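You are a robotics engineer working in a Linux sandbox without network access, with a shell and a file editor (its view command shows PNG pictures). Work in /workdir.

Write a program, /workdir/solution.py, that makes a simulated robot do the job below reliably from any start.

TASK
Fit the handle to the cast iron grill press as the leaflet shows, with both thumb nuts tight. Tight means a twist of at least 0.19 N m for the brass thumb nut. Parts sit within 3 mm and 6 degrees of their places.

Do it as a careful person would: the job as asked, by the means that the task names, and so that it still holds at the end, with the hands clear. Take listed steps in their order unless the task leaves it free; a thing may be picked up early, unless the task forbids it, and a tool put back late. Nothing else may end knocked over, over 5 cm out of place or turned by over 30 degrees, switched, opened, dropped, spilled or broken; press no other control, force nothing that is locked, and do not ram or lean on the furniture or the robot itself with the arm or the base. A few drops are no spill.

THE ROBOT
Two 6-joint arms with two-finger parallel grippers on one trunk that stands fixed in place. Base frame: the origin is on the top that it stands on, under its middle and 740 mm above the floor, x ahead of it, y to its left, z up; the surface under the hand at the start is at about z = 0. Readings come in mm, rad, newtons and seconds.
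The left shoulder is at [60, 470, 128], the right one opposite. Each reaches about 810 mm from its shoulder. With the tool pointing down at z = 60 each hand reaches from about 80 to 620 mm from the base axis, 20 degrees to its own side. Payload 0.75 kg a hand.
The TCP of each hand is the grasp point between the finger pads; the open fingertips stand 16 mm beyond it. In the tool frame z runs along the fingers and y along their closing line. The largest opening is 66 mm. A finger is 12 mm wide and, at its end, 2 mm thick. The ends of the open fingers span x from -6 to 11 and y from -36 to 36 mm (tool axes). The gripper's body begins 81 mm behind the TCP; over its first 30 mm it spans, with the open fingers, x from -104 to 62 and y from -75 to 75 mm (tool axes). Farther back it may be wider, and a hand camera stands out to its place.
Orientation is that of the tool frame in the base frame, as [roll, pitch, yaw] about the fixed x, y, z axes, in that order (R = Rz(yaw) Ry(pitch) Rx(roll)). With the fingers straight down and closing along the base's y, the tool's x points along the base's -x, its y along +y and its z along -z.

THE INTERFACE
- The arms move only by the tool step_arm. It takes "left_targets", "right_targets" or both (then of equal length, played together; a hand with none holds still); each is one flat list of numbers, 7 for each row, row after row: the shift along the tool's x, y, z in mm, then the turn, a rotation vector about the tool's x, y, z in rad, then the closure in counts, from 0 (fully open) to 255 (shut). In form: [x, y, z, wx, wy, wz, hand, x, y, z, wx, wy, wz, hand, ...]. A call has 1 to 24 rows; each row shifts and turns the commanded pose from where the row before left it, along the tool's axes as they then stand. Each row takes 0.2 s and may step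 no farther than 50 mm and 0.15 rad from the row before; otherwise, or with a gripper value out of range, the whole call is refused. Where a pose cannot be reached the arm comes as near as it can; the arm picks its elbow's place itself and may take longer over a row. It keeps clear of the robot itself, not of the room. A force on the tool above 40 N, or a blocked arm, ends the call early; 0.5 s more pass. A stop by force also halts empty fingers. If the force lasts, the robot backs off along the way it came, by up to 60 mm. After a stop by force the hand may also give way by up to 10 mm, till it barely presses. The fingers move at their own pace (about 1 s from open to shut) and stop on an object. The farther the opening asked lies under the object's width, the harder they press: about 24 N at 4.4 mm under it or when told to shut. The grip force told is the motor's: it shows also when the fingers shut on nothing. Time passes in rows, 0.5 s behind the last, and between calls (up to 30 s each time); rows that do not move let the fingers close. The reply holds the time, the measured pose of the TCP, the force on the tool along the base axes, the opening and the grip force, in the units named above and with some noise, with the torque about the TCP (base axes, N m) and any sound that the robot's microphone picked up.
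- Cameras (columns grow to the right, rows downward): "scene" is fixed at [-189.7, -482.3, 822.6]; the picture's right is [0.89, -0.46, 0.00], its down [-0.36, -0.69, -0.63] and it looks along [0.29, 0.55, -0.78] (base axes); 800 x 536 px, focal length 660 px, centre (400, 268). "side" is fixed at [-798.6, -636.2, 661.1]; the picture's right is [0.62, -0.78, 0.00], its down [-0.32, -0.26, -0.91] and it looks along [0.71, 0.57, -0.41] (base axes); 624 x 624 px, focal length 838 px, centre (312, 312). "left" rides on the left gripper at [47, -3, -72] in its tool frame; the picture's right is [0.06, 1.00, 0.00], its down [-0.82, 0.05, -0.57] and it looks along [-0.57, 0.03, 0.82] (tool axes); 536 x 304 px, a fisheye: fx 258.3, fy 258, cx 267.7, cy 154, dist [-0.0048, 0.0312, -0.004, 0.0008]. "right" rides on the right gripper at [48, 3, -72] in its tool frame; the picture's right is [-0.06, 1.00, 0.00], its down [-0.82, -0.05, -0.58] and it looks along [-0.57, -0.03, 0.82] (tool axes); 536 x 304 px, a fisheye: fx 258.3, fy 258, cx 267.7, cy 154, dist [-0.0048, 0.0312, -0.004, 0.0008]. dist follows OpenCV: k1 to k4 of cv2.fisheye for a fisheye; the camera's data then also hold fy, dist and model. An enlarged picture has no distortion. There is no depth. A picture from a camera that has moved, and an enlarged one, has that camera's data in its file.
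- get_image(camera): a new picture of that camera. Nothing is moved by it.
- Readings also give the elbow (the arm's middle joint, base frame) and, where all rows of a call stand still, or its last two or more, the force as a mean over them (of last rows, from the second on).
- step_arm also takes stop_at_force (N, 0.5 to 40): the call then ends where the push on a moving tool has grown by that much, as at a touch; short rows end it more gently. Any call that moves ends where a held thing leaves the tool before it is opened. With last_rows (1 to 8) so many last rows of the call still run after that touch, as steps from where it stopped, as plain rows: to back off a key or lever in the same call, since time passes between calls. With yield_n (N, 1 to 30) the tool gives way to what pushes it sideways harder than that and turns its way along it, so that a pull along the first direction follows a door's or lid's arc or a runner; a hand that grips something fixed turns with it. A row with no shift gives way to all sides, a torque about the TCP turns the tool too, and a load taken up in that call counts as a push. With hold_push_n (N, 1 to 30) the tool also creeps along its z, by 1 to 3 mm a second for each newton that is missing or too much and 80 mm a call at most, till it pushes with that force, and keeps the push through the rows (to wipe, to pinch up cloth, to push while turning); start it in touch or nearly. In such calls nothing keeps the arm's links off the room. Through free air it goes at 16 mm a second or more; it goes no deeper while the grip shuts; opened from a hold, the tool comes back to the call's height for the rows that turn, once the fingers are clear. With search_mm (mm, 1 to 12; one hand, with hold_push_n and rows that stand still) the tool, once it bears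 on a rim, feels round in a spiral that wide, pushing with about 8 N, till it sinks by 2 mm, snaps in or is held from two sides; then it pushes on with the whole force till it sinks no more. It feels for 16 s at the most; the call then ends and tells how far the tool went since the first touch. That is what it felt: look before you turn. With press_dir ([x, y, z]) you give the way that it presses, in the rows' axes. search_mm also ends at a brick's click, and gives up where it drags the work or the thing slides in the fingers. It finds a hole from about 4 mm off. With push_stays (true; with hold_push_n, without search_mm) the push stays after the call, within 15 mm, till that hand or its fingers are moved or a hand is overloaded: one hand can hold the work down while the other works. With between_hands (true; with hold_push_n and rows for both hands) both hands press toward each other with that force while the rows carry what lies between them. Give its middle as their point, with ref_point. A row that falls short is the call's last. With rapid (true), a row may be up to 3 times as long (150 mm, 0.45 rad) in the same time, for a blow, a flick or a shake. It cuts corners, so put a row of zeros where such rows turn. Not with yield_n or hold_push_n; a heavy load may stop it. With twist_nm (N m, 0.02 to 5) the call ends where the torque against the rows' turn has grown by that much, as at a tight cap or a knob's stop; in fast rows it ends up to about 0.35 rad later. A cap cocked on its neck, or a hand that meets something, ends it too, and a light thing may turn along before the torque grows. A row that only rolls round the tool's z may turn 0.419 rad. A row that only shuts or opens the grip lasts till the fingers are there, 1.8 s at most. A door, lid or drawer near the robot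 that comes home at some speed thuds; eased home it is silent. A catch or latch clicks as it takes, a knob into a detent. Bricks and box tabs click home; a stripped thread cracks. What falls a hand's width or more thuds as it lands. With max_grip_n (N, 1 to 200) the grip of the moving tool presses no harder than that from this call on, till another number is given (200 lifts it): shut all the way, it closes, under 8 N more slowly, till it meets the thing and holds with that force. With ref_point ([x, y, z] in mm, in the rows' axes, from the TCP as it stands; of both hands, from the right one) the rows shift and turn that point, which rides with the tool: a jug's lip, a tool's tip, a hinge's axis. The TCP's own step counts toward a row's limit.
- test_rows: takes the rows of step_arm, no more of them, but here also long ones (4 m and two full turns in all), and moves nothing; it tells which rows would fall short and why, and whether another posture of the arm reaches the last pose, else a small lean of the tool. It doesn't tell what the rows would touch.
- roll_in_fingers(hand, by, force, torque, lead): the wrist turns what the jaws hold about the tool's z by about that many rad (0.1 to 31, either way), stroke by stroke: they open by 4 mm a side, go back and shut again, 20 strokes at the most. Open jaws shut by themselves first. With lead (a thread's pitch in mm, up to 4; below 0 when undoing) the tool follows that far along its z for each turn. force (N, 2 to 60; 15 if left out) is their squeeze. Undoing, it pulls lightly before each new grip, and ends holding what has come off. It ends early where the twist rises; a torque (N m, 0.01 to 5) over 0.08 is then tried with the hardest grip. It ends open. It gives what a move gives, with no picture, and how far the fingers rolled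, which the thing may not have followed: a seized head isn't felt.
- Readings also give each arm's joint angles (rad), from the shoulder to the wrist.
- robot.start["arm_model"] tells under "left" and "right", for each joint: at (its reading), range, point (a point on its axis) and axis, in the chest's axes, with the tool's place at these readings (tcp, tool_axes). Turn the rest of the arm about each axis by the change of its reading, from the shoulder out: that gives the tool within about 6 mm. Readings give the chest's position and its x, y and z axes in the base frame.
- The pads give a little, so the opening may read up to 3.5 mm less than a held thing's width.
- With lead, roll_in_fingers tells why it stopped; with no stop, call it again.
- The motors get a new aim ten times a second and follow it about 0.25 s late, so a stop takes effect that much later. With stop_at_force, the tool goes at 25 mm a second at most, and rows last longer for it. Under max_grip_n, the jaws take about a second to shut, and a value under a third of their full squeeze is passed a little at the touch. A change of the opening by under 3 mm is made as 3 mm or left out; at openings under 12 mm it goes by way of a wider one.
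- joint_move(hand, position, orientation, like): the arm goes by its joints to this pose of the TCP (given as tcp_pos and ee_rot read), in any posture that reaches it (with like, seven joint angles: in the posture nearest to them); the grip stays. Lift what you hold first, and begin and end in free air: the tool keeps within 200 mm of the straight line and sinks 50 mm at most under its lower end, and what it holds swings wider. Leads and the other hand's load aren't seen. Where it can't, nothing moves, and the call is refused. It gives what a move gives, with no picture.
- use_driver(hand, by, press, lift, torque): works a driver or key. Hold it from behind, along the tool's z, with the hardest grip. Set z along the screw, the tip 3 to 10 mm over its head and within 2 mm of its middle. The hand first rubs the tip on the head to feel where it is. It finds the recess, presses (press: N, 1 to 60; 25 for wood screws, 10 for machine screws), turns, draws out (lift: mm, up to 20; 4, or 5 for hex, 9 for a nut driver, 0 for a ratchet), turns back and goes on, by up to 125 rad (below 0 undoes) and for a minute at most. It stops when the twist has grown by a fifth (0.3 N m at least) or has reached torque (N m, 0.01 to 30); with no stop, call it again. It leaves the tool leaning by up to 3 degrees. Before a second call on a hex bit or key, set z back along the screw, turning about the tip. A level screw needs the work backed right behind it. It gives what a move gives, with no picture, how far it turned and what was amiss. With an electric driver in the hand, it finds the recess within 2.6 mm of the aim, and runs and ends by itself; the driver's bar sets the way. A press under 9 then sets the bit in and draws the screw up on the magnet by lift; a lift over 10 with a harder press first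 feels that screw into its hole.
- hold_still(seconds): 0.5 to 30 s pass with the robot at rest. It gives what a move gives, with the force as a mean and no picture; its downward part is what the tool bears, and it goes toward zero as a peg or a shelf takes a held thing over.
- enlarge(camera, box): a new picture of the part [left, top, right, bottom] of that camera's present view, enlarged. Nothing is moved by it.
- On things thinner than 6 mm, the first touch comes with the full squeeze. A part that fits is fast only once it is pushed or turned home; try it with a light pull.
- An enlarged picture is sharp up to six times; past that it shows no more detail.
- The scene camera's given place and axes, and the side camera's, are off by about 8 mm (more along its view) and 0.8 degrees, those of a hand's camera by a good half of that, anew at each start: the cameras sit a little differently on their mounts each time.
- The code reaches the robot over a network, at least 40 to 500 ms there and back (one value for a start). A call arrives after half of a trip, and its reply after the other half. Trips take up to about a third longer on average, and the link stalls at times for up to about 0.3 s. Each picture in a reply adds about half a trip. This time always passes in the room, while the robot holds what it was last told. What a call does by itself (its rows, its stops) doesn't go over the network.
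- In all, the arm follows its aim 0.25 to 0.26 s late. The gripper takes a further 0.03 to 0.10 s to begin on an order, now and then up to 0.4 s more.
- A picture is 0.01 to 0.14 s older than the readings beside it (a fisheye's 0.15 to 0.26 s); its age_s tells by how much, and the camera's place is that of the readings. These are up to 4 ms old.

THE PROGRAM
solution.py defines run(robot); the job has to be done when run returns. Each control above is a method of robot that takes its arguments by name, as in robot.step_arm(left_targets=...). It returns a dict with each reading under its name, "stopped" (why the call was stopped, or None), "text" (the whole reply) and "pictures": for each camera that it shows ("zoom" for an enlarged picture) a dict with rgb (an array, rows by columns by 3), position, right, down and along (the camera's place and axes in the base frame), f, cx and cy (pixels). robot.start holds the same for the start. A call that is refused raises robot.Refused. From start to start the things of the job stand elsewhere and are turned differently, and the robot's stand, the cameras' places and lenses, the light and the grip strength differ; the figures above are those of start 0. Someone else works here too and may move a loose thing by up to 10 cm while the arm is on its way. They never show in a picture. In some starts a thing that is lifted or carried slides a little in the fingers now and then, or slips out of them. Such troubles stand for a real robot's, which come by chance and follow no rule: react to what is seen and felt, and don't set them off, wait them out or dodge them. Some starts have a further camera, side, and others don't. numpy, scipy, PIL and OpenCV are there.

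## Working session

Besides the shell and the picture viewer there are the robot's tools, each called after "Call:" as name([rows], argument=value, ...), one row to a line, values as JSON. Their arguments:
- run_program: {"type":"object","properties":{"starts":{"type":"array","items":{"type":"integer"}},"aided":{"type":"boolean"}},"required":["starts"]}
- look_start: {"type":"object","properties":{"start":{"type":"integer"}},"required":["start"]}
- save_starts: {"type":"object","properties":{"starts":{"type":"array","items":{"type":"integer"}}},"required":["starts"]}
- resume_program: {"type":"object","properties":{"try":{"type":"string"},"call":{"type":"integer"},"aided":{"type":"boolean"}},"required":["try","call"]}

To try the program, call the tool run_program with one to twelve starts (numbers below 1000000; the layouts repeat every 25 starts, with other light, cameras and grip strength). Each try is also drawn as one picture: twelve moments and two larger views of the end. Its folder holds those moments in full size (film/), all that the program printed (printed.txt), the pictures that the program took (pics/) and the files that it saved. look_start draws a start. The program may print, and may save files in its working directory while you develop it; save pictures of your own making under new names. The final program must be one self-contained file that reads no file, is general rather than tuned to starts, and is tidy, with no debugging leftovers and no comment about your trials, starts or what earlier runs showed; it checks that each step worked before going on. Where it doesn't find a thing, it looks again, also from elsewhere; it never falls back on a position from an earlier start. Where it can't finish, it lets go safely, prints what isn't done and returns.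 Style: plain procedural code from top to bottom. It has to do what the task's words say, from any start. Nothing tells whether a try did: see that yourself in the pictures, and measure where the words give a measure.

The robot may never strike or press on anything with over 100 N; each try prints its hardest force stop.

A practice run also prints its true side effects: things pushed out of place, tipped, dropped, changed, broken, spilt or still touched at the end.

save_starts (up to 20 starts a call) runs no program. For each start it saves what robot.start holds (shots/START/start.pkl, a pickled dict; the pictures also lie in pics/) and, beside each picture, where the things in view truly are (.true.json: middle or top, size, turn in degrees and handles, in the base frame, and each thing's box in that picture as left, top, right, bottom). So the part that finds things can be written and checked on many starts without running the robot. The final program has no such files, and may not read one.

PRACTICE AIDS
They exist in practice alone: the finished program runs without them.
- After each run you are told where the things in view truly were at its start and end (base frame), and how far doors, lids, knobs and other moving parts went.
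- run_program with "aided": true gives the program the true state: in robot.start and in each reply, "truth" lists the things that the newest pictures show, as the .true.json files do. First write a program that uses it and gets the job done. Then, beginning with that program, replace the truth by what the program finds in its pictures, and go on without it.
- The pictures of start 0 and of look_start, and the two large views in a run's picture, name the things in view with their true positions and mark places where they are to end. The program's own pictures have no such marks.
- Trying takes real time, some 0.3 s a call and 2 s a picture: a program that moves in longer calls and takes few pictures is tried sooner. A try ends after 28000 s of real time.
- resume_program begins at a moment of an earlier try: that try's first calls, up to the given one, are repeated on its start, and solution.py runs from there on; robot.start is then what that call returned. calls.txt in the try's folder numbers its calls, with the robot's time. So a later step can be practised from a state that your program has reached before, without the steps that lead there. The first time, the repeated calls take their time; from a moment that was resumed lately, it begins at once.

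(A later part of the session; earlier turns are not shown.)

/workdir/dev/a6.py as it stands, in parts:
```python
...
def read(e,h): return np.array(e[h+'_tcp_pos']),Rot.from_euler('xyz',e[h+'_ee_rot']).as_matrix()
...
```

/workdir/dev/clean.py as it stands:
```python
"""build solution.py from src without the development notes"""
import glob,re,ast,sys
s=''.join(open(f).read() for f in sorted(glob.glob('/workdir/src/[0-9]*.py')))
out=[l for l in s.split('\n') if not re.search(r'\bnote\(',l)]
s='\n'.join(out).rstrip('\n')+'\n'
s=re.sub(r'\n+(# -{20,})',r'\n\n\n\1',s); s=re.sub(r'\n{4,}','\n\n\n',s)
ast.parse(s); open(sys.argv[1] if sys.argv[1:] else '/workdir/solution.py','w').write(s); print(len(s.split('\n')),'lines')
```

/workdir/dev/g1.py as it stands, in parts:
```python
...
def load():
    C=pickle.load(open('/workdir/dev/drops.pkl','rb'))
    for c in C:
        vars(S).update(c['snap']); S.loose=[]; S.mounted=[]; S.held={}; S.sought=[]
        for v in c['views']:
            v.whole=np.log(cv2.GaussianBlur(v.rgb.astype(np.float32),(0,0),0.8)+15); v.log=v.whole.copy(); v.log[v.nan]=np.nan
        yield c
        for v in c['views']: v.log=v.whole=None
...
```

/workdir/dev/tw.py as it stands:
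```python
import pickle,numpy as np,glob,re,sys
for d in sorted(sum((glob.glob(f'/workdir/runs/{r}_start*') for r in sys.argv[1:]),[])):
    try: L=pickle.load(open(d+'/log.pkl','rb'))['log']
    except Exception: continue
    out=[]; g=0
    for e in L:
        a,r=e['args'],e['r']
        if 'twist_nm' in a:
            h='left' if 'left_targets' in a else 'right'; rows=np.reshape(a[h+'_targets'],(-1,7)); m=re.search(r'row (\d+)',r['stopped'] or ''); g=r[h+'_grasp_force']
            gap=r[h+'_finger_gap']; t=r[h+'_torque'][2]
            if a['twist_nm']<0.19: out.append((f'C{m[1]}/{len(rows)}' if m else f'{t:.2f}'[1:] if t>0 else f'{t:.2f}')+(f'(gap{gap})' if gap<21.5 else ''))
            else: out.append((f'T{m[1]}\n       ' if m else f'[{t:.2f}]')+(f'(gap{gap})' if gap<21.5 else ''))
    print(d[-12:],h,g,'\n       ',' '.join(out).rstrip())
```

Call:
run_program(starts=[815,701,704,712,820,821,822,823,824,825,828,830])

```text
start 815: the program ran to its end; ended at 987 s after 507 calls; force stops 0; side effects: none; picture: runs/036_start815/film.png
truly, at the start (base frame, mm): grill press plate middle [140.0, -68.0, 44.0], turned -80.0 degrees; wooden press handle middle [165.0, 163.0, 15.0], turned 100.0 degrees; steel standoff middle [77.0, 187.0, 22.0], turned 42.0 degrees; steel standoff middle [40.0, 126.0, 18.0], turned -104.0 degrees; brass thumb nut middle [117.0, -210.0, 12.0], turned 22.0 degrees; brass thumb nut middle [166.0, -283.0, 12.0], turned -57.0 degrees; grill press leaflet middle [376.0, 12.0, 133.0], turned -89.0 degrees; press handle tray middle [137.0, 181.0, 7.0], turned -90.0 degrees; press nut tray middle [129.0, -269.0, 7.0], turned -87.0 degrees
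truly, at the end (base frame, mm): grill press plate middle [168.0, -76.0, 44.0], turned -97.0 degrees; wooden press handle middle [169.0, -76.0, 63.0], turned -96.0 degrees; steel standoff middle [162.0, -124.0, 34.0], turned 139.0 degrees; steel standoff middle [174.0, -28.0, 34.0], turned -73.0 degrees; brass thumb nut middle [163.0, -124.0, 81.0], turned -26.0 degrees; brass thumb nut middle [173.0, -29.0, 81.0], turned -98.0 degrees; press nut tray middle [130.0, -269.0, 7.0], turned -87.0 degrees; press handle tray middle [137.0, 181.0, 7.0], turned -90.0 degrees; grill press leaflet middle [376.0, 12.0, 133.0], turned -89.0 degrees
The handle is fitted and both nuts are tight.

start 701: the program ran to its end; ended at 732 s after 432 calls; force stops 0; side effects: none; picture: runs/036_start701/film.png
truly, at the start (base frame, mm): grill press plate middle [193.0, -34.0, 44.0], turned -93.0 degrees; wooden press handle middle [128.0, 215.0, 15.0], turned 169.0 degrees; steel standoff middle [127.0, 126.0, 22.0], turned 118.0 degrees; steel standoff middle [230.0, 111.0, 18.0], turned -17.0 degrees; brass thumb nut middle [77.0, -226.0, 12.0], turned -66.0 degrees; brass thumb nut middle [122.0, -273.0, 12.0], turned 89.0 degrees; grill press leaflet middle [381.0, 2.0, 133.0], turned -87.0 degrees; press handle tray middle [135.0, 185.0, 7.0], turned -90.0 degrees; press nut tray middle [135.0, -265.0, 7.0], turned -90.0 degrees
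truly, at the end (base frame, mm): grill press plate middle [194.0, -34.0, 44.0], turned -93.0 degrees; wooden press handle middle [194.0, -34.0, 63.0], turned -93.0 degrees; steel standoff middle [196.0, 14.0, 34.0], turned 129.0 degrees; steel standoff middle [191.0, -82.0, 34.0], turned -123.0 degrees; brass thumb nut middle [196.0, 14.0, 81.0], turned -148.0 degrees; brass thumb nut middle [192.0, -82.0, 81.0], turned 73.0 degrees; press nut tray middle [135.0, -265.0, 7.0], turned -90.0 degrees; press handle tray middle [135.0, 185.0, 7.0], turned -90.0 degrees
The handle is fitted and both nuts are tight.

start 704: the program ran to its end; ended at 989 s after 558 calls; force stops 0; side effects: none; picture: runs/036_start704/film.png
truly, at the start (base frame, mm): grill press plate middle [118.0, -16.0, 44.0], turned -91.0 degrees; wooden press handle middle [103.0, 227.0, 15.0], turned -90.0 degrees; steel standoff middle [163.0, 210.0, 18.0], turned -28.0 degrees; steel standoff middle [-3.0, 155.0, 22.0], turned 148.0 degrees; brass thumb nut middle [145.0, -178.0, 12.0], turned -25.0 degrees; brass thumb nut middle [147.0, -223.0, 12.0], turned 41.0 degrees; grill press leaflet middle [332.0, -6.0, 133.0], turned -94.0 degrees; press nut tray middle [85.0, -215.0, 7.0], turned -90.0 degrees; press handle tray middle [68.0, 227.0, 7.0], turned -90.0 degrees
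truly, at the end (base frame, mm): grill press plate middle [164.0, -12.0, 44.0], turned -88.0 degrees; wooden press handle middle [163.0, -12.0, 63.0], turned -88.0 degrees; steel standoff middle [165.0, -60.0, 34.0], turned 19.0 degrees; steel standoff middle [162.0, 36.0, 34.0], turned -167.0 degrees; brass thumb nut middle [162.0, 36.0, 81.0], turned -134.0 degrees; brass thumb nut middle [165.0, -60.0, 81.0], turned 55.0 degrees; press handle tray middle [68.0, 227.0, 7.0], turned -90.0 degrees; press nut tray middle [85.0, -215.0, 7.0], turned -90.0 degrees
The handle is fitted and both nuts are tight.

start 712: the program ran to its end; ended at 652 s after 428 calls; force stops 0; side effects: none; picture: runs/036_start712/film.png
truly, at the start (base frame, mm): grill press plate middle [208.0, -57.0, 44.0], turned -71.0 degrees; wooden press handle middle [206.0, 188.0, 15.0], turned -86.0 degrees; steel standoff middle [278.0, 163.0, 18.0], turned 174.0 degrees; steel standoff middle [143.0, 100.0, 22.0], turned -176.0 degrees; brass thumb nut middle [204.0, -217.0, 12.0], turned -179.0 degrees; brass thumb nut middle [127.0, -264.0, 12.0], turned -128.0 degrees; grill press leaflet middle [439.0, -43.0, 133.0], turned -89.0 degrees; press nut tray middle [182.0, -268.0, 7.0], turned -95.0 degrees; press handle tray middle [171.0, 185.0, 7.0], turned -86.0 degrees
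truly, at the end (base frame, mm): grill press plate middle [208.0, -58.0, 44.0], turned -71.0 degrees; wooden press handle middle [208.0, -58.0, 63.0], turned -71.0 degrees; steel standoff middle [192.0, -13.0, 34.0], turned -175.0 degrees; steel standoff middle [223.0, -103.0, 34.0], turned -83.0 degrees; brass thumb nut middle [223.0, -103.0, 81.0], turned 88.0 degrees; brass thumb nut middle [192.0, -12.0, 81.0], turned -145.0 degrees; press nut tray middle [182.0, -268.0, 7.0], turned -95.0 degrees; press handle tray middle [171.0, 185.0, 7.0], turned -86.0 degrees
The handle is fitted and both nuts are tight.

start 820: the program ran to its end; ended at 793 s after 479 calls; force stops 0; side effects: none; picture: runs/036_start820/film.png
truly, at the start (base frame, mm): grill press plate middle [143.0, -55.0, 44.0], turned -94.0 degrees; wooden press handle middle [170.0, 185.0, 15.0], turned -90.0 degrees; steel standoff middle [69.0, 120.0, 22.0], turned 111.0 degrees; steel standoff middle [125.0, 259.0, 22.0], turned -24.0 degrees; brass thumb nut middle [153.0, -249.0, 12.0], turned 100.0 degrees; brass thumb nut middle [207.0, -237.0, 12.0], turned -76.0 degrees; press nut tray middle [138.0, -256.0, 7.0], turned -93.0 degrees; grill press leaflet middle [385.0, 21.0, 133.0], turned -82.0 degrees; press handle tray middle [135.0, 185.0, 7.0], turned -90.0 degrees
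truly, at the end (base frame, mm): grill press plate middle [167.0, -51.0, 44.0], turned -106.0 degrees; wooden press handle middle [168.0, -52.0, 63.0], turned 74.0 degrees; steel standoff middle [154.0, -97.0, 34.0], turned 168.0 degrees; steel standoff middle [180.0, -6.0, 34.0], turned 20.0 degrees; brass thumb nut middle [180.0, -5.0, 81.0], turned 79.0 degrees; brass thumb nut middle [154.0, -98.0, 81.0], turned -93.0 degrees; press nut tray middle [138.0, -256.0, 7.0], turned -93.0 degrees; press handle tray middle [135.0, 185.0, 7.0], turned -90.0 degrees; burner tray middle [55.0, -370.0, -144.0], turned -90.0 degrees
The handle is fitted and both nuts are tight.

start 821: the program ran to its end; ended at 915 s after 481 calls; force stops 0; side effects: none; picture: runs/036_start821/film.png
truly, at the start (base frame, mm): grill press plate middle [138.0, -9.0, 44.0], turned 84.0 degrees; wooden press handle middle [120.0, 235.0, 15.0], turned -90.0 degrees; steel standoff middle [25.0, 234.0, 22.0], turned -177.0 degrees; steel standoff middle [68.0, 176.0, 22.0], turned 8.0 degrees; brass thumb nut middle [120.0, -239.0, 12.0], turned -69.0 degrees; brass thumb nut middle [19.0, -220.0, 12.0], turned 121.0 degrees; grill press leaflet middle [330.0, 37.0, 133.0], turned -93.0 degrees; press nut tray middle [85.0, -215.0, 7.0], turned -90.0 degrees; press handle tray middle [85.0, 235.0, 7.0], turned -90.0 degrees
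truly, at the end (base frame, mm): grill press plate middle [162.0, -5.0, 44.0], turned 89.0 degrees; wooden press handle middle [163.0, -5.0, 63.0], turned -91.0 degrees; steel standoff middle [163.0, 43.0, 34.0], turned -119.0 degrees; steel standoff middle [162.0, -53.0, 34.0], turned 80.0 degrees; brass thumb nut middle [162.0, -53.0, 81.0], turned -123.0 degrees; brass thumb nut middle [163.0, 43.0, 81.0], turned 37.0 degrees; press handle tray middle [85.0, 235.0, 7.0], turned -90.0 degrees; press nut tray middle [85.0, -215.0, 7.0], turned -90.0 degrees; grill press leaflet middle [330.0, 37.0, 133.0], turned -93.0 degrees
The handle is fitted and both nuts are tight.

start 822: the program ran to its end; ended at 765 s after 426 calls; force stops 0; side effects: none; picture: runs/036_start822/film.png
truly, at the start (base frame, mm): grill press plate middle [146.0, -53.0, 44.0], turned -84.0 degrees; wooden press handle middle [160.0, 174.0, 15.0], turned -98.0 degrees; steel standoff middle [59.0, 233.0, 22.0], turned -103.0 degrees; steel standoff middle [208.0, 251.0, 22.0], turned 179.0 degrees; brass thumb nut middle [154.0, -274.0, 12.0], turned 54.0 degrees; brass thumb nut middle [53.0, -192.0, 12.0], turned 8.0 degrees; grill press leaflet middle [383.0, -1.0, 133.0], turned -85.0 degrees; press nut tray middle [122.0, -250.0, 7.0], turned -91.0 degrees; press handle tray middle [126.0, 179.0, 7.0], turned -98.0 degrees
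truly, at the end (base frame, mm): grill press plate middle [175.0, -58.0, 44.0], turned -101.0 degrees; wooden press handle middle [175.0, -58.0, 63.0], turned -101.0 degrees; steel standoff middle [166.0, -105.0, 34.0], turned -25.0 degrees; steel standoff middle [184.0, -11.0, 34.0], turned -178.0 degrees; brass thumb nut middle [184.0, -11.0, 81.0], turned -4.0 degrees; brass thumb nut middle [166.0, -105.0, 81.0], turned 40.0 degrees; press nut tray middle [122.0, -250.0, 7.0], turned -91.0 degrees; press handle tray middle [126.0, 179.0, 7.0], turned -98.0 degrees
The handle is fitted and both nuts are tight.

start 823: the program ran to its end; ended at 643 s after 411 calls; force stops 0; side effects: none; picture: runs/036_start823/film.png
truly, at the start (base frame, mm): grill press plate middle [185.0, -58.0, 44.0], turned 71.0 degrees; wooden press handle middle [182.0, 196.0, 15.0], turned 76.0 degrees; steel standoff middle [129.0, 178.0, 22.0], turned 54.0 degrees; steel standoff middle [76.0, 287.0, 22.0], turned -152.0 degrees; brass thumb nut middle [161.0, -293.0, 12.0], turned 115.0 degrees; brass thumb nut middle [182.0, -224.0, 12.0], turned 90.0 degrees; grill press leaflet middle [390.0, -103.0, 133.0], turned -89.0 degrees; press nut tray middle [135.0, -266.0, 7.0], turned -86.0 degrees
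truly, at the end (base frame, mm): grill press plate middle [185.0, -55.0, 44.0], turned 69.0 degrees; wooden press handle middle [186.0, -55.0, 63.0], turned 69.0 degrees; steel standoff middle [202.0, -10.0, 34.0], turned 107.0 degrees; steel standoff middle [168.0, -100.0, 34.0], turned -97.0 degrees; brass thumb nut middle [202.0, -10.0, 81.0], turned 72.0 degrees; brass thumb nut middle [168.0, -99.0, 81.0], turned 3.0 degrees; press nut tray middle [135.0, -266.0, 7.0], turned -86.0 degrees; press handle tray middle [128.0, 190.0, 7.0], turned -103.0 degrees; grill press leaflet middle [390.0, -103.0, 133.0], turned -89.0 degrees
The handle is fitted and both nuts are tight.

start 824: the program ran to its end; ended at 891 s after 496 calls; force stops 0; side effects: none; picture: runs/036_start824/film.png
truly, at the start (base frame, mm): grill press plate middle [174.0, -55.0, 44.0], turned -119.0 degrees; wooden press handle middle [151.0, 212.0, 15.0], turned -87.0 degrees; steel standoff middle [47.0, 158.0, 22.0], turned 103.0 degrees; steel standoff middle [54.0, 256.0, 22.0], turned 38.0 degrees; brass thumb nut middle [124.0, -213.0, 12.0], turned 162.0 degrees; brass thumb nut middle [74.0, -250.0, 12.0], turned 156.0 degrees; grill press leaflet middle [390.0, -41.0, 133.0], turned -88.0 degrees; press handle tray middle [116.0, 210.0, 7.0], turned -87.0 degrees; press nut tray middle [135.0, -265.0, 7.0], turned -90.0 degrees
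truly, at the end (base frame, mm): grill press plate middle [183.0, -52.0, 44.0], turned -117.0 degrees; wooden press handle middle [183.0, -52.0, 63.0], turned -117.0 degrees; steel standoff middle [205.0, -10.0, 34.0], turned 168.0 degrees; steel standoff middle [161.0, -95.0, 34.0], turned 99.0 degrees; brass thumb nut middle [205.0, -10.0, 81.0], turned 144.0 degrees; brass thumb nut middle [160.0, -95.0, 81.0], turned 81.0 degrees; press nut tray middle [135.0, -265.0, 7.0], turned -90.0 degrees; press handle tray middle [116.0, 210.0, 7.0], turned -87.0 degrees; grill press leaflet middle [390.0, -41.0, 133.0], turned -88.0 degrees
The handle is fitted and both nuts are tight.

start 825: the program ran to its end; ended at 655 s after 404 calls; force stops 0; side effects: none; picture: runs/036_start825/film.png
truly, at the start (base frame, mm): grill press plate middle [167.0, -26.0, 44.0], turned -88.0 degrees; wooden press handle middle [160.0, 204.0, 15.0], turned -93.0 degrees; steel standoff middle [86.0, 273.0, 22.0], turned 25.0 degrees; steel standoff middle [88.0, 170.0, 22.0], turned -93.0 degrees; brass thumb nut middle [131.0, -287.0, 12.0], turned 113.0 degrees; brass thumb nut middle [81.0, -244.0, 12.0], turned -180.0 degrees; grill press leaflet middle [378.0, -78.0, 133.0], turned -100.0 degrees; press nut tray middle [135.0, -265.0, 7.0], turned -90.0 degrees; press handle tray middle [125.0, 206.0, 7.0], turned -93.0 degrees
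truly, at the end (base frame, mm): grill press plate middle [172.0, -29.0, 44.0], turned -91.0 degrees; wooden press handle middle [172.0, -28.0, 63.0], turned -91.0 degrees; steel standoff middle [171.0, -77.0, 34.0], turned 104.0 degrees; steel standoff middle [173.0, 19.0, 34.0], turned -80.0 degrees; brass thumb nut middle [173.0, 19.0, 81.0], turned 45.0 degrees; brass thumb nut middle [171.0, -77.0, 81.0], turned 97.0 degrees; press nut tray middle [135.0, -265.0, 7.0], turned -90.0 degrees; press handle tray middle [125.0, 206.0, 7.0], turned -93.0 degrees; grill press leaflet middle [378.0, -78.0, 133.0], turned -100.0 degrees
The handle is fitted and both nuts are tight.

start 828: the program ran to its end; ended at 760 s after 431 calls; force stops 0; side effects: none; picture: runs/036_start828/film.png
truly, at the start (base frame, mm): grill press plate middle [137.0, -65.0, 44.0], turned -80.0 degrees; wooden press handle middle [170.0, 203.0, 15.0], turned -88.0 degrees; steel standoff middle [64.0, 236.0, 22.0], turned 167.0 degrees; steel standoff middle [193.0, 101.0, 18.0], turned -142.0 degrees; brass thumb nut middle [205.0, -262.0, 12.0], turned 177.0 degrees; brass thumb nut middle [143.0, -314.0, 12.0], turned -159.0 degrees; grill press leaflet middle [358.0, 3.0, 133.0], turned -87.0 degrees; press handle tray middle [135.0, 202.0, 7.0], turned -88.0 degrees; press nut tray middle [137.0, -268.0, 7.0], turned -96.0 degrees
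truly, at the end (base frame, mm): grill press plate middle [166.0, -67.0, 44.0], turned -97.0 degrees; wooden press handle middle [166.0, -67.0, 63.0], turned 83.0 degrees; steel standoff middle [161.0, -114.0, 34.0], turned -111.0 degrees; steel standoff middle [172.0, -20.0, 34.0], turned -179.0 degrees; brass thumb nut middle [172.0, -19.0, 81.0], turned 116.0 degrees; brass thumb nut middle [160.0, -115.0, 81.0], turned 113.0 degrees; press nut tray middle [137.0, -268.0, 7.0], turned -96.0 degrees; press handle tray middle [135.0, 202.0, 7.0], turned -88.0 degrees
The handle is fitted and both nuts are tight.

start 830: the program ran to its end; ended at 879 s after 540 calls; force stops 0; side effects: none; picture: runs/036_start830/film.png
truly, at the start (base frame, mm): grill press plate middle [142.0, 24.0, 44.0], turned -91.0 degrees; wooden press handle middle [170.0, 235.0, 15.0], turned -90.0 degrees; steel standoff middle [77.0, 210.0, 22.0], turned 150.0 degrees; steel standoff middle [123.0, 233.0, 22.0], turned 105.0 degrees; brass thumb nut middle [198.0, -244.0, 12.0], turned 178.0 degrees; brass thumb nut middle [99.0, -246.0, 12.0], turned 68.0 degrees; grill press leaflet middle [384.0, -76.0, 133.0], turned -87.0 degrees; press nut tray middle [157.0, -219.0, 7.0], turned -98.0 degrees; press handle tray middle [135.0, 235.0, 7.0], turned -90.0 degrees
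truly, at the end (base frame, mm): grill press plate middle [169.0, 28.0, 44.0], turned -86.0 degrees; wooden press handle middle [168.0, 28.0, 63.0], turned 94.0 degrees; steel standoff middle [172.0, -20.0, 34.0], turned -162.0 degrees; steel standoff middle [165.0, 76.0, 34.0], turned 110.0 degrees; brass thumb nut middle [165.0, 75.0, 81.0], turned 103.0 degrees; brass thumb nut middle [172.0, -20.0, 81.0], turned 37.0 degrees; press handle tray middle [135.0, 235.0, 7.0], turned -90.0 degrees; press nut tray middle [157.0, -219.0, 7.0], turned -98.0 degrees; grill press leaflet middle [384.0, -76.0, 133.0], turned -87.0 degrees
The handle is fitted and both nuts are tight.
```

```bash
cd /workdir; r=$(ls -d runs/* | tail -1 | cut -c6-8); python3 dev/tw.py $r; grep -E "MISHAP|push" runs/${r}_start*/notes.txt | cut -c1-160
```

```text
036_start701 right 21.1 
        .04 .04 .05 .07 .08 .06 C22/24 [0.21] [0.29] T6
        .03 .06 .04 .06 .05 .07 C21/24 [0.23] T7
036_start704 right 21.1 
        .11 .10 .13 .11 .13 .12 C22/24 [0.27] [0.11] [0.19] T5
        .07 .08 .09 .04 .10 .08 C20/24 T6
036_start712 right 22.0 
        .10 .07 .10 .05 .05 .14 C22/24 [0.22] [0.07] T8
        .10 .07 .09 .07 .07 .05 C18/24 [0.01] T8
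036_start815 left 22.0 
        .05 .04 .07 .07 .08 .06 C20/24 [0.31] T5
        .10 .09 .09 .08 .05 .04 C20/24 T8
036_start820 right 30.8 
        .08 .08 .10 .07 .09 .08 C20/24 [0.33] T6
        .10 .04 .11 .06 .11 .09 C20/24 T8
036_start821 right 25.8 
        .09 .06 .05 .08 .05 .10 C20/24 [0.39] T7
        .09 .11 .11 .14 .14 .05 C22/24 T7
036_start822 left 21.2 
        .09 .08 .05 .11 .08 .06 C20/24 T8
        .08 .05 .07 .07 .07 .07 C24/24 [0.11] T8
036_start823 right 33.0 
        .15 .08 .06 .08 .07 .10 C21/24 [0.06] T8
        .11 .03 .09 .10 .15 .10 C24/24 [0.19] T8
036_start824 right 32.5 
        .01 .07 .07 .11 .11 .11 C20/24 [0.25] T7
        .06 .14 .09 .13 .06 .06 C23/24 [0.40] T5
036_start825 left 24.5 
        .08 .10 .11 .11 .08 .11 C24/24 [0.29] T3
        .09 .08 .10 .11 .08 .09 C20/24 T6
036_start828 left 32.7 
        .03 .04 .11 .02 .06 .07 C20/24 [0.36] T6
        .14 .09 .09 .08 .09 .10 C21/24 T8
036_start830 right 33.0 
        .11 .07 .04 .08 .09 .06 C21/24 [0.33] T7
        .09 .08 .09 .05 .06 .05 C19/24 T4
runs/036_start815/notes.txt:[113 230s] MISHAP the standoff slipped out of the fingers
runs/036_start820/notes.txt:[196 320s] MISHAP the handle slipped out of the fingers
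runs/036_start824/notes.txt:[207 371s] MISHAP the handle slipped out of the fingers
```

```bash
cd /workdir; rm -rf src_v8; cp -r src src_v8; python3 dev/clean.py; python3 -m py_compile solution.py; awk 'length>120' solution.py | wc -l; grep -n -i -E "note|pickle|open\(|truth|trial|start [0-9]" solution.py; diff /tmp/clean_031.py solution.py; python3 - <<'E'
import ast,re
s=open('/workdir/solution.py').read(); t=ast.parse(s)
names=[n.name for n in t.body if isinstance(n,(ast.FunctionDef,ast.ClassDef))]+[x.id for n in t.body if isinstance(n,ast.Assign) for tg in n.targets for x in ast.walk(tg) if isinstance(x,ast.Name)]
print('unused',[n for n in names if len(re.findall(r'\b%s\b'%n,s))<2])
E
```

```text
1896 lines
0
68,69c68,70
< NUT_PADS, NUT_GAP = np.array([0, 0, 11.5]), 33.0  # where in the tool a nut is turned, and the gap between strokes
< STROKE = 5.6
---
> # Where in the tool a nut is run down (on the wrist's axis), and where it is tightened (in the middle of the pads).
> NUT_PADS, FIRM_PADS = np.array([0, 0, 11.5]), np.array([3, 0, 11.5])
> NUT_GAP, STROKE, SHORT_STROKE = 33.0, 5.6, 0.38
1740c1741
< def nut_grip(hand, centre, yaw):
---
> def nut_grip(hand, centre, yaw, pads=NUT_PADS):
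1742,1744c1743,1745
<     pads, R = np.r_[centre[:2], max(centre[2] + 7, NUT_SEAT + 8)], pointing(yaw)
<     tool = pose(pads - R @ NUT_PADS, R)
<     return tipped(hand, tool, pads, np.array([0, 1, 0]), 9) @ tool
---
>     point, R = np.r_[centre[:2], max(centre[2] + 7, NUT_SEAT + 8)], pointing(yaw)
>     tool = pose(point - R @ pads, R)
>     return tipped(hand, tool, point, np.array([0, 1, 0]), 9) @ tool
1747c1748
< def take_nut(hand, stud, z, spread):
---
> def take_nut(hand, stud, z, spread, pads):
1753,1754c1754,1755
<     tool = nut_grip(hand, T[:3, 3], yaw_and_lean(tool_now(hand))[0])
<     settle(hand, tool, NUT_PADS, tolerances(0.7, 1.2, 1.2, 10), tries=4)
---
>     tool = nut_grip(hand, T[:3, 3], yaw_and_lean(tool_now(hand))[0], pads)
>     settle(hand, tool, pads, tolerances(0.7, 1.2, 1.2, 10), tries=4)
1777a1779,1792
> def tighten(hand, stud):
>     """Turn a seated nut on in short, slow strokes till the twist rises beyond what is asked.
> 
>     The fingers shut across the arm's plane, where the arm gives way and both press alike.
>     Each stroke begins at another angle, as the pads hold best when they start on facets of the rim.
>     """
>     for margin, wrist in product((1.25, 1.15, 1.05), (-0.45, -0.27, -0.1)):
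>         release_nut(hand, wrist)
>         take_nut(hand, stud, NUT_SEAT, 0.3, FIRM_PADS)
>         if twisted(hand, SHORT_STROKE, 0.05, margin * TIGHT):
>             return
>     raise Mishap("a nut did not take the twist asked for")
> 
> 
1794,1795c1809
<     square = wrist_angle(hand)
<     roll(hand, -STROKE / 2 - square)
---
>     roll(hand, -STROKE / 2 - wrist_angle(hand))
1797c1811
<         z = S.nut_height[stud] = take_nut(hand, stud, z, 1.5)
---
>         z = S.nut_height[stud] = take_nut(hand, stud, z, 1.5, NUT_PADS)
1805,1811c1819,1821
<     for torque in TIGHT * np.array([1.25, 1.25, 1.15, 1.15, 1.05, 1.05]):
<         release_nut(hand, square - 0.25)
<         take_nut(hand, stud, NUT_SEAT, 0.3)
<         if twisted(hand, 0.5, 0.05, float(torque)):
<             set_fingers(hand, NUT_GAP)
<             return climb(hand)
<     raise Mishap("a nut did not take the twist asked for")
---
>     tighten(hand, stud)
>     set_fingers(hand, NUT_GAP)
>     climb(hand)
unused []
```

Call:
run_program(starts=[903,904,905,908,910,913,915,916,919,921,922,924])

```text
start 903: the program ran to its end; ended at 867 s after 506 calls; force stops 0; side effects: none; picture: runs/037_start903/film.png
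truly, at the start (base frame, mm): grill press plate middle [137.0, -65.0, 44.0], turned -80.0 degrees; wooden press handle middle [170.0, 203.0, 15.0], turned -88.0 degrees; steel standoff middle [64.0, 236.0, 22.0], turned 167.0 degrees; steel standoff middle [193.0, 101.0, 18.0], turned -142.0 degrees; brass thumb nut middle [205.0, -262.0, 12.0], turned 177.0 degrees; brass thumb nut middle [143.0, -314.0, 12.0], turned -159.0 degrees; grill press leaflet middle [358.0, 3.0, 133.0], turned -87.0 degrees; press handle tray middle [135.0, 202.0, 7.0], turned -88.0 degrees; press nut tray middle [137.0, -268.0, 7.0], turned -96.0 degrees
truly, at the end (base frame, mm): grill press plate middle [171.0, -68.0, 44.0], turned -98.0 degrees; wooden press handle middle [171.0, -68.0, 63.0], turned 82.0 degrees; steel standoff middle [165.0, -115.0, 34.0], turned -126.0 degrees; steel standoff middle [177.0, -20.0, 34.0], turned 179.0 degrees; brass thumb nut middle [164.0, -115.0, 81.0], turned 165.0 degrees; brass thumb nut middle [178.0, -20.0, 81.0], turned 166.0 degrees; press nut tray middle [137.0, -268.0, 7.0], turned -96.0 degrees; press handle tray middle [135.0, 202.0, 7.0], turned -88.0 degrees
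The handle is fitted and both nuts are tight.

start 904: the program ran to its end; ended at 922 s after 493 calls; force stops 0; side effects: none; picture: runs/037_start904/film.png
truly, at the start (base frame, mm): grill press plate middle [118.0, -16.0, 44.0], turned -91.0 degrees; wooden press handle middle [103.0, 227.0, 15.0], turned -90.0 degrees; steel standoff middle [163.0, 210.0, 18.0], turned -28.0 degrees; steel standoff middle [-3.0, 155.0, 22.0], turned 148.0 degrees; brass thumb nut middle [145.0, -178.0, 12.0], turned -25.0 degrees; brass thumb nut middle [147.0, -223.0, 12.0], turned 41.0 degrees; grill press leaflet middle [332.0, -6.0, 133.0], turned -94.0 degrees; press nut tray middle [85.0, -215.0, 7.0], turned -90.0 degrees; press handle tray middle [68.0, 227.0, 7.0], turned -90.0 degrees
truly, at the end (base frame, mm): grill press plate middle [159.0, -17.0, 44.0], turned -83.0 degrees; wooden press handle middle [158.0, -18.0, 63.0], turned -83.0 degrees; steel standoff middle [165.0, -65.0, 34.0], turned 44.0 degrees; steel standoff middle [152.0, 30.0, 34.0], turned 174.0 degrees; brass thumb nut middle [165.0, -65.0, 81.0], turned -55.0 degrees; brass thumb nut middle [153.0, 30.0, 81.0], turned 13.0 degrees; press handle tray middle [68.0, 227.0, 7.0], turned -90.0 degrees; press nut tray middle [85.0, -215.0, 7.0], turned -90.0 degrees
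The handle is fitted and both nuts are tight.

start 905: the program ran to its end; ended at 855 s after 510 calls; force stops 0; side effects: none; picture: runs/037_start905/film.png
truly, at the start (base frame, mm): grill press plate middle [142.0, 24.0, 44.0], turned -91.0 degrees; wooden press handle middle [170.0, 235.0, 15.0], turned -90.0 degrees; steel standoff middle [77.0, 210.0, 22.0], turned 150.0 degrees; steel standoff middle [123.0, 233.0, 22.0], turned 105.0 degrees; brass thumb nut middle [198.0, -244.0, 12.0], turned 178.0 degrees; brass thumb nut middle [99.0, -246.0, 12.0], turned 68.0 degrees; grill press leaflet middle [384.0, -76.0, 133.0], turned -87.0 degrees; press nut tray middle [157.0, -219.0, 7.0], turned -98.0 degrees; press handle tray middle [135.0, 235.0, 7.0], turned -90.0 degrees
truly, at the end (base frame, mm): grill press plate middle [169.0, 27.0, 44.0], turned -88.0 degrees; wooden press handle middle [169.0, 26.0, 63.0], turned -89.0 degrees; steel standoff middle [168.0, 75.0, 34.0], turned 149.0 degrees; steel standoff middle [170.0, -22.0, 34.0], turned 168.0 degrees; brass thumb nut middle [170.0, -21.0, 81.0], turned 157.0 degrees; brass thumb nut middle [168.0, 75.0, 81.0], turned -82.0 degrees; press handle tray middle [135.0, 235.0, 7.0], turned -90.0 degrees; press nut tray middle [157.0, -219.0, 7.0], turned -98.0 degrees; grill press leaflet middle [384.0, -76.0, 133.0], turned -87.0 degrees
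The handle is fitted and both nuts are tight.

start 908: the program ran to its end; ended at 975 s after 557 calls; force stops 0; side effects: none; picture: runs/037_start908/film.png
truly, at the start (base frame, mm): grill press plate middle [148.0, -47.0, 44.0], turned -106.0 degrees; wooden press handle middle [166.0, 189.0, 15.0], turned -87.0 degrees; steel standoff middle [90.0, 191.0, 22.0], turned -87.0 degrees; steel standoff middle [87.0, 291.0, 18.0], turned 102.0 degrees; brass thumb nut middle [195.0, -277.0, 12.0], turned -177.0 degrees; brass thumb nut middle [131.0, -271.0, 12.0], turned -138.0 degrees; grill press leaflet middle [342.0, -75.0, 133.0], turned -91.0 degrees; press nut tray middle [122.0, -261.0, 7.0], turned -80.0 degrees; press handle tray middle [131.0, 187.0, 7.0], turned -87.0 degrees
truly, at the end (base frame, mm): grill press plate middle [173.0, -46.0, 44.0], turned -96.0 degrees; wooden press handle middle [174.0, -46.0, 63.0], turned 83.0 degrees; steel standoff middle [179.0, 2.0, 34.0], turned -49.0 degrees; steel standoff middle [168.0, -94.0, 34.0], turned -146.0 degrees; brass thumb nut middle [168.0, -93.0, 81.0], turned -120.0 degrees; brass thumb nut middle [179.0, 2.0, 81.0], turned 139.0 degrees; press nut tray middle [122.0, -261.0, 7.0], turned -80.0 degrees; press handle tray middle [131.0, 187.0, 7.0], turned -87.0 degrees; grill press leaflet middle [342.0, -75.0, 133.0], turned -91.0 degrees
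The handle is fitted and both nuts are tight.

start 910: the program ran to its end; ended at 661 s after 407 calls; force stops 0; side effects: none; picture: runs/037_start910/film.png
truly, at the start (base frame, mm): grill press plate middle [179.0, -51.0, 44.0], turned -79.0 degrees; wooden press handle middle [150.0, 209.0, 15.0], turned -62.0 degrees; steel standoff middle [197.0, 279.0, 18.0], turned -69.0 degrees; steel standoff middle [40.0, 213.0, 22.0], turned 160.0 degrees; brass thumb nut middle [168.0, -271.0, 12.0], turned 134.0 degrees; brass thumb nut middle [69.0, -233.0, 12.0], turned -36.0 degrees; grill press leaflet middle [388.0, -146.0, 133.0], turned -82.0 degrees; press nut tray middle [135.0, -265.0, 7.0], turned -90.0 degrees; press handle tray middle [123.0, 188.0, 7.0], turned -76.0 degrees
truly, at the end (base frame, mm): grill press plate middle [178.0, -52.0, 44.0], turned -79.0 degrees; wooden press handle middle [179.0, -52.0, 63.0], turned -79.0 degrees; steel standoff middle [169.0, -4.0, 34.0], turned -58.0 degrees; steel standoff middle [188.0, -99.0, 34.0], turned -127.0 degrees; brass thumb nut middle [169.0, -4.0, 81.0], turned 113.0 degrees; brass thumb nut middle [188.0, -99.0, 81.0], turned -56.0 degrees; press nut tray middle [135.0, -265.0, 7.0], turned -90.0 degrees; grill press leaflet middle [388.0, -146.0, 133.0], turned -82.0 degrees; press handle tray middle [123.0, 188.0, 7.0], turned -76.0 degrees
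The handle is fitted and both nuts are tight.

start 913: the program ran to its end; ended at 777 s after 431 calls; force stops 0; side effects: none; picture: runs/037_start913/film.png
truly, at the start (base frame, mm): grill press plate middle [144.0, -50.0, 44.0], turned -86.0 degrees; wooden press handle middle [170.0, 185.0, 15.0], turned -90.0 degrees; steel standoff middle [88.0, 190.0, 22.0], turned 151.0 degrees; steel standoff middle [83.0, 130.0, 22.0], turned 77.0 degrees; brass thumb nut middle [223.0, -290.0, 12.0], turned -41.0 degrees; brass thumb nut middle [107.0, -292.0, 12.0], turned 173.0 degrees; grill press leaflet middle [365.0, 17.0, 133.0], turned -88.0 degrees; press nut tray middle [155.0, -257.0, 7.0], turned -95.0 degrees; press handle tray middle [135.0, 185.0, 7.0], turned -90.0 degrees
truly, at the end (base frame, mm): grill press plate middle [176.0, -54.0, 44.0], turned -103.0 degrees; wooden press handle middle [176.0, -54.0, 63.0], turned -103.0 degrees; steel standoff middle [165.0, -101.0, 34.0], turned -153.0 degrees; steel standoff middle [187.0, -7.0, 34.0], turned 134.0 degrees; brass thumb nut middle [186.0, -8.0, 81.0], turned 17.0 degrees; brass thumb nut middle [165.0, -101.0, 81.0], turned 160.0 degrees; press nut tray middle [155.0, -257.0, 7.0], turned -95.0 degrees; press handle tray middle [135.0, 185.0, 7.0], turned -90.0 degrees
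The handle is fitted and both nuts are tight.

start 915: the program ran to its end; ended at 908 s after 434 calls; force stops 0; side effects: none; picture: runs/037_start915/film.png
truly, at the start (base frame, mm): grill press plate middle [140.0, -68.0, 44.0], turned -80.0 degrees; wooden press handle middle [165.0, 163.0, 15.0], turned 100.0 degrees; steel standoff middle [77.0, 187.0, 22.0], turned 42.0 degrees; steel standoff middle [40.0, 126.0, 18.0], turned -104.0 degrees; brass thumb nut middle [117.0, -210.0, 12.0], turned 22.0 degrees; brass thumb nut middle [166.0, -283.0, 12.0], turned -57.0 degrees; grill press leaflet middle [376.0, 12.0, 133.0], turned -89.0 degrees; press handle tray middle [137.0, 181.0, 7.0], turned -90.0 degrees; press nut tray middle [129.0, -269.0, 7.0], turned -87.0 degrees
truly, at the end (base frame, mm): grill press plate middle [165.0, -70.0, 44.0], turned -95.0 degrees; wooden press handle middle [165.0, -69.0, 63.0], turned -95.0 degrees; steel standoff middle [162.0, -118.0, 34.0], turned 108.0 degrees; steel standoff middle [169.0, -22.0, 34.0], turned -66.0 degrees; brass thumb nut middle [161.0, -118.0, 81.0], turned -81.0 degrees; brass thumb nut middle [169.0, -22.0, 81.0], turned -99.0 degrees; press nut tray middle [130.0, -269.0, 7.0], turned -87.0 degrees; press handle tray middle [137.0, 181.0, 7.0], turned -90.0 degrees
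The handle is fitted and both nuts are tight.

start 916: the program ran to its end; ended at 735 s after 422 calls; force stops 0; side effects: none; picture: runs/037_start916/film.png
truly, at the start (base frame, mm): grill press plate middle [177.0, -34.0, 44.0], turned -80.0 degrees; wooden press handle middle [222.0, 192.0, 15.0], turned -87.0 degrees; steel standoff middle [115.0, 154.0, 22.0], turned -106.0 degrees; steel standoff middle [178.0, 210.0, 22.0], turned 13.0 degrees; brass thumb nut middle [152.0, -230.0, 12.0], turned -112.0 degrees; brass thumb nut middle [208.0, -304.0, 12.0], turned -49.0 degrees; grill press leaflet middle [408.0, -131.0, 133.0], turned -85.0 degrees; press nut tray middle [185.0, -265.0, 7.0], turned -90.0 degrees; press handle tray middle [187.0, 190.0, 7.0], turned -87.0 degrees
truly, at the end (base frame, mm): grill press plate middle [181.0, -37.0, 44.0], turned -82.0 degrees; wooden press handle middle [181.0, -37.0, 63.0], turned -82.0 degrees; steel standoff middle [187.0, -85.0, 34.0], turned -25.0 degrees; steel standoff middle [175.0, 10.0, 34.0], turned 6.0 degrees; brass thumb nut middle [188.0, -85.0, 81.0], turned -140.0 degrees; brass thumb nut middle [175.0, 10.0, 81.0], turned -107.0 degrees; press nut tray middle [185.0, -265.0, 7.0], turned -90.0 degrees; press handle tray middle [187.0, 190.0, 7.0], turned -87.0 degrees; grill press leaflet middle [408.0, -131.0, 133.0], turned -85.0 degrees
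The handle is fitted and both nuts are tight.

start 919: the program ran to its end; ended at 744 s after 446 calls; force stops 0; side effects: none; picture: runs/037_start919/film.png
truly, at the start (base frame, mm): grill press plate middle [131.0, -44.0, 44.0], turned -101.0 degrees; wooden press handle middle [156.0, 198.0, 15.0], turned -91.0 degrees; steel standoff middle [119.0, 183.0, 22.0], turned 96.0 degrees; steel standoff middle [55.0, 282.0, 22.0], turned 151.0 degrees; brass thumb nut middle [175.0, -323.0, 12.0], turned -120.0 degrees; brass thumb nut middle [204.0, -275.0, 12.0], turned 75.0 degrees; grill press leaflet middle [378.0, -91.0, 133.0], turned -79.0 degrees; press nut tray middle [135.0, -265.0, 7.0], turned -90.0 degrees; press handle tray middle [121.0, 198.0, 7.0], turned -91.0 degrees
truly, at the end (base frame, mm): grill press plate middle [167.0, -43.0, 44.0], turned -91.0 degrees; wooden press handle middle [167.0, -42.0, 63.0], turned -91.0 degrees; steel standoff middle [168.0, 5.0, 34.0], turned 110.0 degrees; steel standoff middle [166.0, -91.0, 34.0], turned -140.0 degrees; brass thumb nut middle [166.0, -91.0, 81.0], turned 125.0 degrees; brass thumb nut middle [168.0, 5.0, 81.0], turned 20.0 degrees; press nut tray middle [135.0, -265.0, 7.0], turned -90.0 degrees; press handle tray middle [121.0, 198.0, 7.0], turned -91.0 degrees; grill press leaflet middle [378.0, -91.0, 133.0], turned -79.0 degrees
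The handle is fitted and both nuts are tight.

start 921: the program ran to its end; ended at 803 s after 489 calls; force stops 0; side effects: none; picture: runs/037_start921/film.png
truly, at the start (base frame, mm): grill press plate middle [138.0, -9.0, 44.0], turned 84.0 degrees; wooden press handle middle [120.0, 235.0, 15.0], turned -90.0 degrees; steel standoff middle [25.0, 234.0, 22.0], turned -177.0 degrees; steel standoff middle [68.0, 176.0, 22.0], turned 8.0 degrees; brass thumb nut middle [120.0, -239.0, 12.0], turned -69.0 degrees; brass thumb nut middle [19.0, -220.0, 12.0], turned 121.0 degrees; grill press leaflet middle [330.0, 37.0, 133.0], turned -93.0 degrees; press nut tray middle [85.0, -215.0, 7.0], turned -90.0 degrees; press handle tray middle [85.0, 235.0, 7.0], turned -90.0 degrees
truly, at the end (base frame, mm): grill press plate middle [160.0, -8.0, 44.0], turned 87.0 degrees; wooden press handle middle [160.0, -9.0, 63.0], turned -93.0 degrees; steel standoff middle [157.0, -56.0, 34.0], turned -111.0 degrees; steel standoff middle [162.0, 40.0, 34.0], turned 63.0 degrees; brass thumb nut middle [157.0, -56.0, 81.0], turned -111.0 degrees; brass thumb nut middle [162.0, 40.0, 81.0], turned -19.0 degrees; press handle tray middle [85.0, 235.0, 7.0], turned -90.0 degrees; press nut tray middle [85.0, -215.0, 7.0], turned -90.0 degrees; grill press leaflet middle [330.0, 37.0, 133.0], turned -93.0 degrees
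The handle is fitted and both nuts are tight.

start 922: the program ran to its end; ended at 725 s after 449 calls; force stops 0; side effects: none; picture: runs/037_start922/film.png
truly, at the start (base frame, mm): grill press plate middle [146.0, -53.0, 44.0], turned -84.0 degrees; wooden press handle middle [160.0, 174.0, 15.0], turned -98.0 degrees; steel standoff middle [59.0, 233.0, 22.0], turned -103.0 degrees; steel standoff middle [208.0, 251.0, 22.0], turned 179.0 degrees; brass thumb nut middle [154.0, -274.0, 12.0], turned 54.0 degrees; brass thumb nut middle [53.0, -192.0, 12.0], turned 8.0 degrees; grill press leaflet middle [383.0, -1.0, 133.0], turned -85.0 degrees; press handle tray middle [126.0, 179.0, 7.0], turned -98.0 degrees; press nut tray middle [122.0, -250.0, 7.0], turned -91.0 degrees
truly, at the end (base frame, mm): grill press plate middle [170.0, -56.0, 44.0], turned -97.0 degrees; wooden press handle middle [170.0, -57.0, 63.0], turned -97.0 degrees; steel standoff middle [164.0, -104.0, 34.0], turned -37.0 degrees; steel standoff middle [176.0, -8.0, 34.0], turned -174.0 degrees; brass thumb nut middle [176.0, -9.0, 81.0], turned -25.0 degrees; brass thumb nut middle [164.0, -104.0, 81.0], turned 27.0 degrees; press nut tray middle [122.0, -250.0, 7.0], turned -91.0 degrees; press handle tray middle [126.0, 179.0, 7.0], turned -98.0 degrees
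The handle is fitted and both nuts are tight.

start 924: the program ran to its end; ended at 710 s after 441 calls; force stops 0; side effects: none; picture: runs/037_start924/film.png
truly, at the start (base frame, mm): grill press plate middle [174.0, -55.0, 44.0], turned -119.0 degrees; wooden press handle middle [151.0, 212.0, 15.0], turned -87.0 degrees; steel standoff middle [47.0, 158.0, 22.0], turned 103.0 degrees; steel standoff middle [54.0, 256.0, 22.0], turned 38.0 degrees; brass thumb nut middle [124.0, -213.0, 12.0], turned 162.0 degrees; brass thumb nut middle [74.0, -250.0, 12.0], turned 156.0 degrees; grill press leaflet middle [390.0, -41.0, 133.0], turned -88.0 degrees; press handle tray middle [116.0, 210.0, 7.0], turned -87.0 degrees; press nut tray middle [135.0, -265.0, 7.0], turned -90.0 degrees
truly, at the end (base frame, mm): grill press plate middle [181.0, -54.0, 44.0], turned -117.0 degrees; wooden press handle middle [182.0, -54.0, 63.0], turned 63.0 degrees; steel standoff middle [159.0, -97.0, 34.0], turned 153.0 degrees; steel standoff middle [203.0, -11.0, 34.0], turned 79.0 degrees; brass thumb nut middle [203.0, -12.0, 81.0], turned 145.0 degrees; brass thumb nut middle [159.0, -97.0, 81.0], turned 131.0 degrees; press nut tray middle [135.0, -265.0, 7.0], turned -90.0 degrees; press handle tray middle [116.0, 210.0, 7.0], turned -87.0 degrees; grill press leaflet middle [390.0, -41.0, 133.0], turned -88.0 degrees
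The handle is fitted and both nuts are tight.
```

```bash
cd /workdir; cmp solution.py runs/037_start903/solution.py && echo same; python3 - <<'E'
import numpy as np,glob,json,os
E={903:((171,-68,-98),(171,-68,82),[(165,-115),(177,-20),(164,-115),(178,-20)]),904:((159,-17,-83),(158,-18,-83),[(165,-65),(152,30),(165,-65),(153,30)]),905:((169,27,-88),(169,26,-89),[(168,75),(170,-22),(170,-21),(168,75)]),
908:((173,-46,-96),(174,-46,83),[(179,2),(168,-94),(168,-93),(179,2)]),910:((178,-52,-79),(179,-52,-79),[(169,-4),(188,-99),(169,-4),(188,-99)]),913:((176,-54,-103),(176,-54,-103),[(165,-101),(187,-7),(186,-8),(165,-101)]),
915:((165,-70,-95),(165,-69,-95),[(162,-118),(169,-22),(161,-118),(169,-22)]),916:((181,-37,-82),(181,-37,-82),[(187,-85),(175,10),(188,-85),(175,10)]),919:((167,-43,-91),(167,-42,-91),[(168,5),(166,-91),(166,-91),(168,5)]),
921:((160,-8,87),(160,-9,-93),[(157,-56),(162,40),(157,-56),(162,40)]),922:((170,-56,-97),(170,-57,-97),[(164,-104),(176,-8),(176,-9),(164,-104)]),924:((181,-54,-117),(182,-54,63),[(159,-97),(203,-11),(203,-12),(159,-97)])}
for s,(p,h,o) in E.items():
    d=48*np.array([np.cos(np.radians(p[2])),np.sin(np.radians(p[2]))]); c=np.array(p[:2])
    off=max([np.hypot(*(c-h[:2]))]+[min(np.hypot(*(c+k*d-q)) for k in(1,-1)) for q in o])
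    far=[]
    for f in sorted(glob.glob(f'runs/037_start{s}/pics/*_zoom.json')):
        j=json.load(open(f)); 
        if j['position'][2]>265 and j['f']<600: far.append(os.path.basename(f)[:3])
    print(s,'worst off %.1f mm, handle %d deg'%(off,abs((h[2]-p[2]+90)%180-90)),'wide looks',far)
E
```

```text
same
903 worst off 0.9 mm, handle 0 deg wide looks ['051', '055', '059', '100', '104', '105', '108', '231', '335', '336']
904 worst off 1.4 mm, handle 0 deg wide looks ['054', '058', '062', '101', '104', '108', '281']
905 worst off 1.2 mm, handle 1 deg wide looks ['058', '062', '066', '110', '113', '117', '252']
908 worst off 1.0 mm, handle 1 deg wide looks ['054', '058', '062', '102', '105', '109', '332']
910 worst off 1.0 mm, handle 0 deg wide looks ['051', '055', '059', '100', '104', '108', '210']
913 worst off 1.1 mm, handle 0 deg wide looks ['051', '055', '059', '099', '103', '106', '217']
915 worst off 1.2 mm, handle 0 deg wide looks ['053', '057', '058', '062', '103', '106', '110', '211']
916 worst off 0.9 mm, handle 0 deg wide looks ['049', '053', '057', '099', '103', '106', '206']
919 worst off 1.0 mm, handle 0 deg wide looks ['057', '061', '065', '066', '109', '112', '116', '235']
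921 worst off 1.0 mm, handle 0 deg wide looks ['057', '061', '065', '106', '109', '113', '215', '216', '265']
922 worst off 1.0 mm, handle 0 deg wide looks ['047', '051', '055', '096', '100', '101', '104', '223']
924 worst off 1.0 mm, handle 0 deg wide looks ['050', '054', '058', '100', '103', '107', '220', '221']
```

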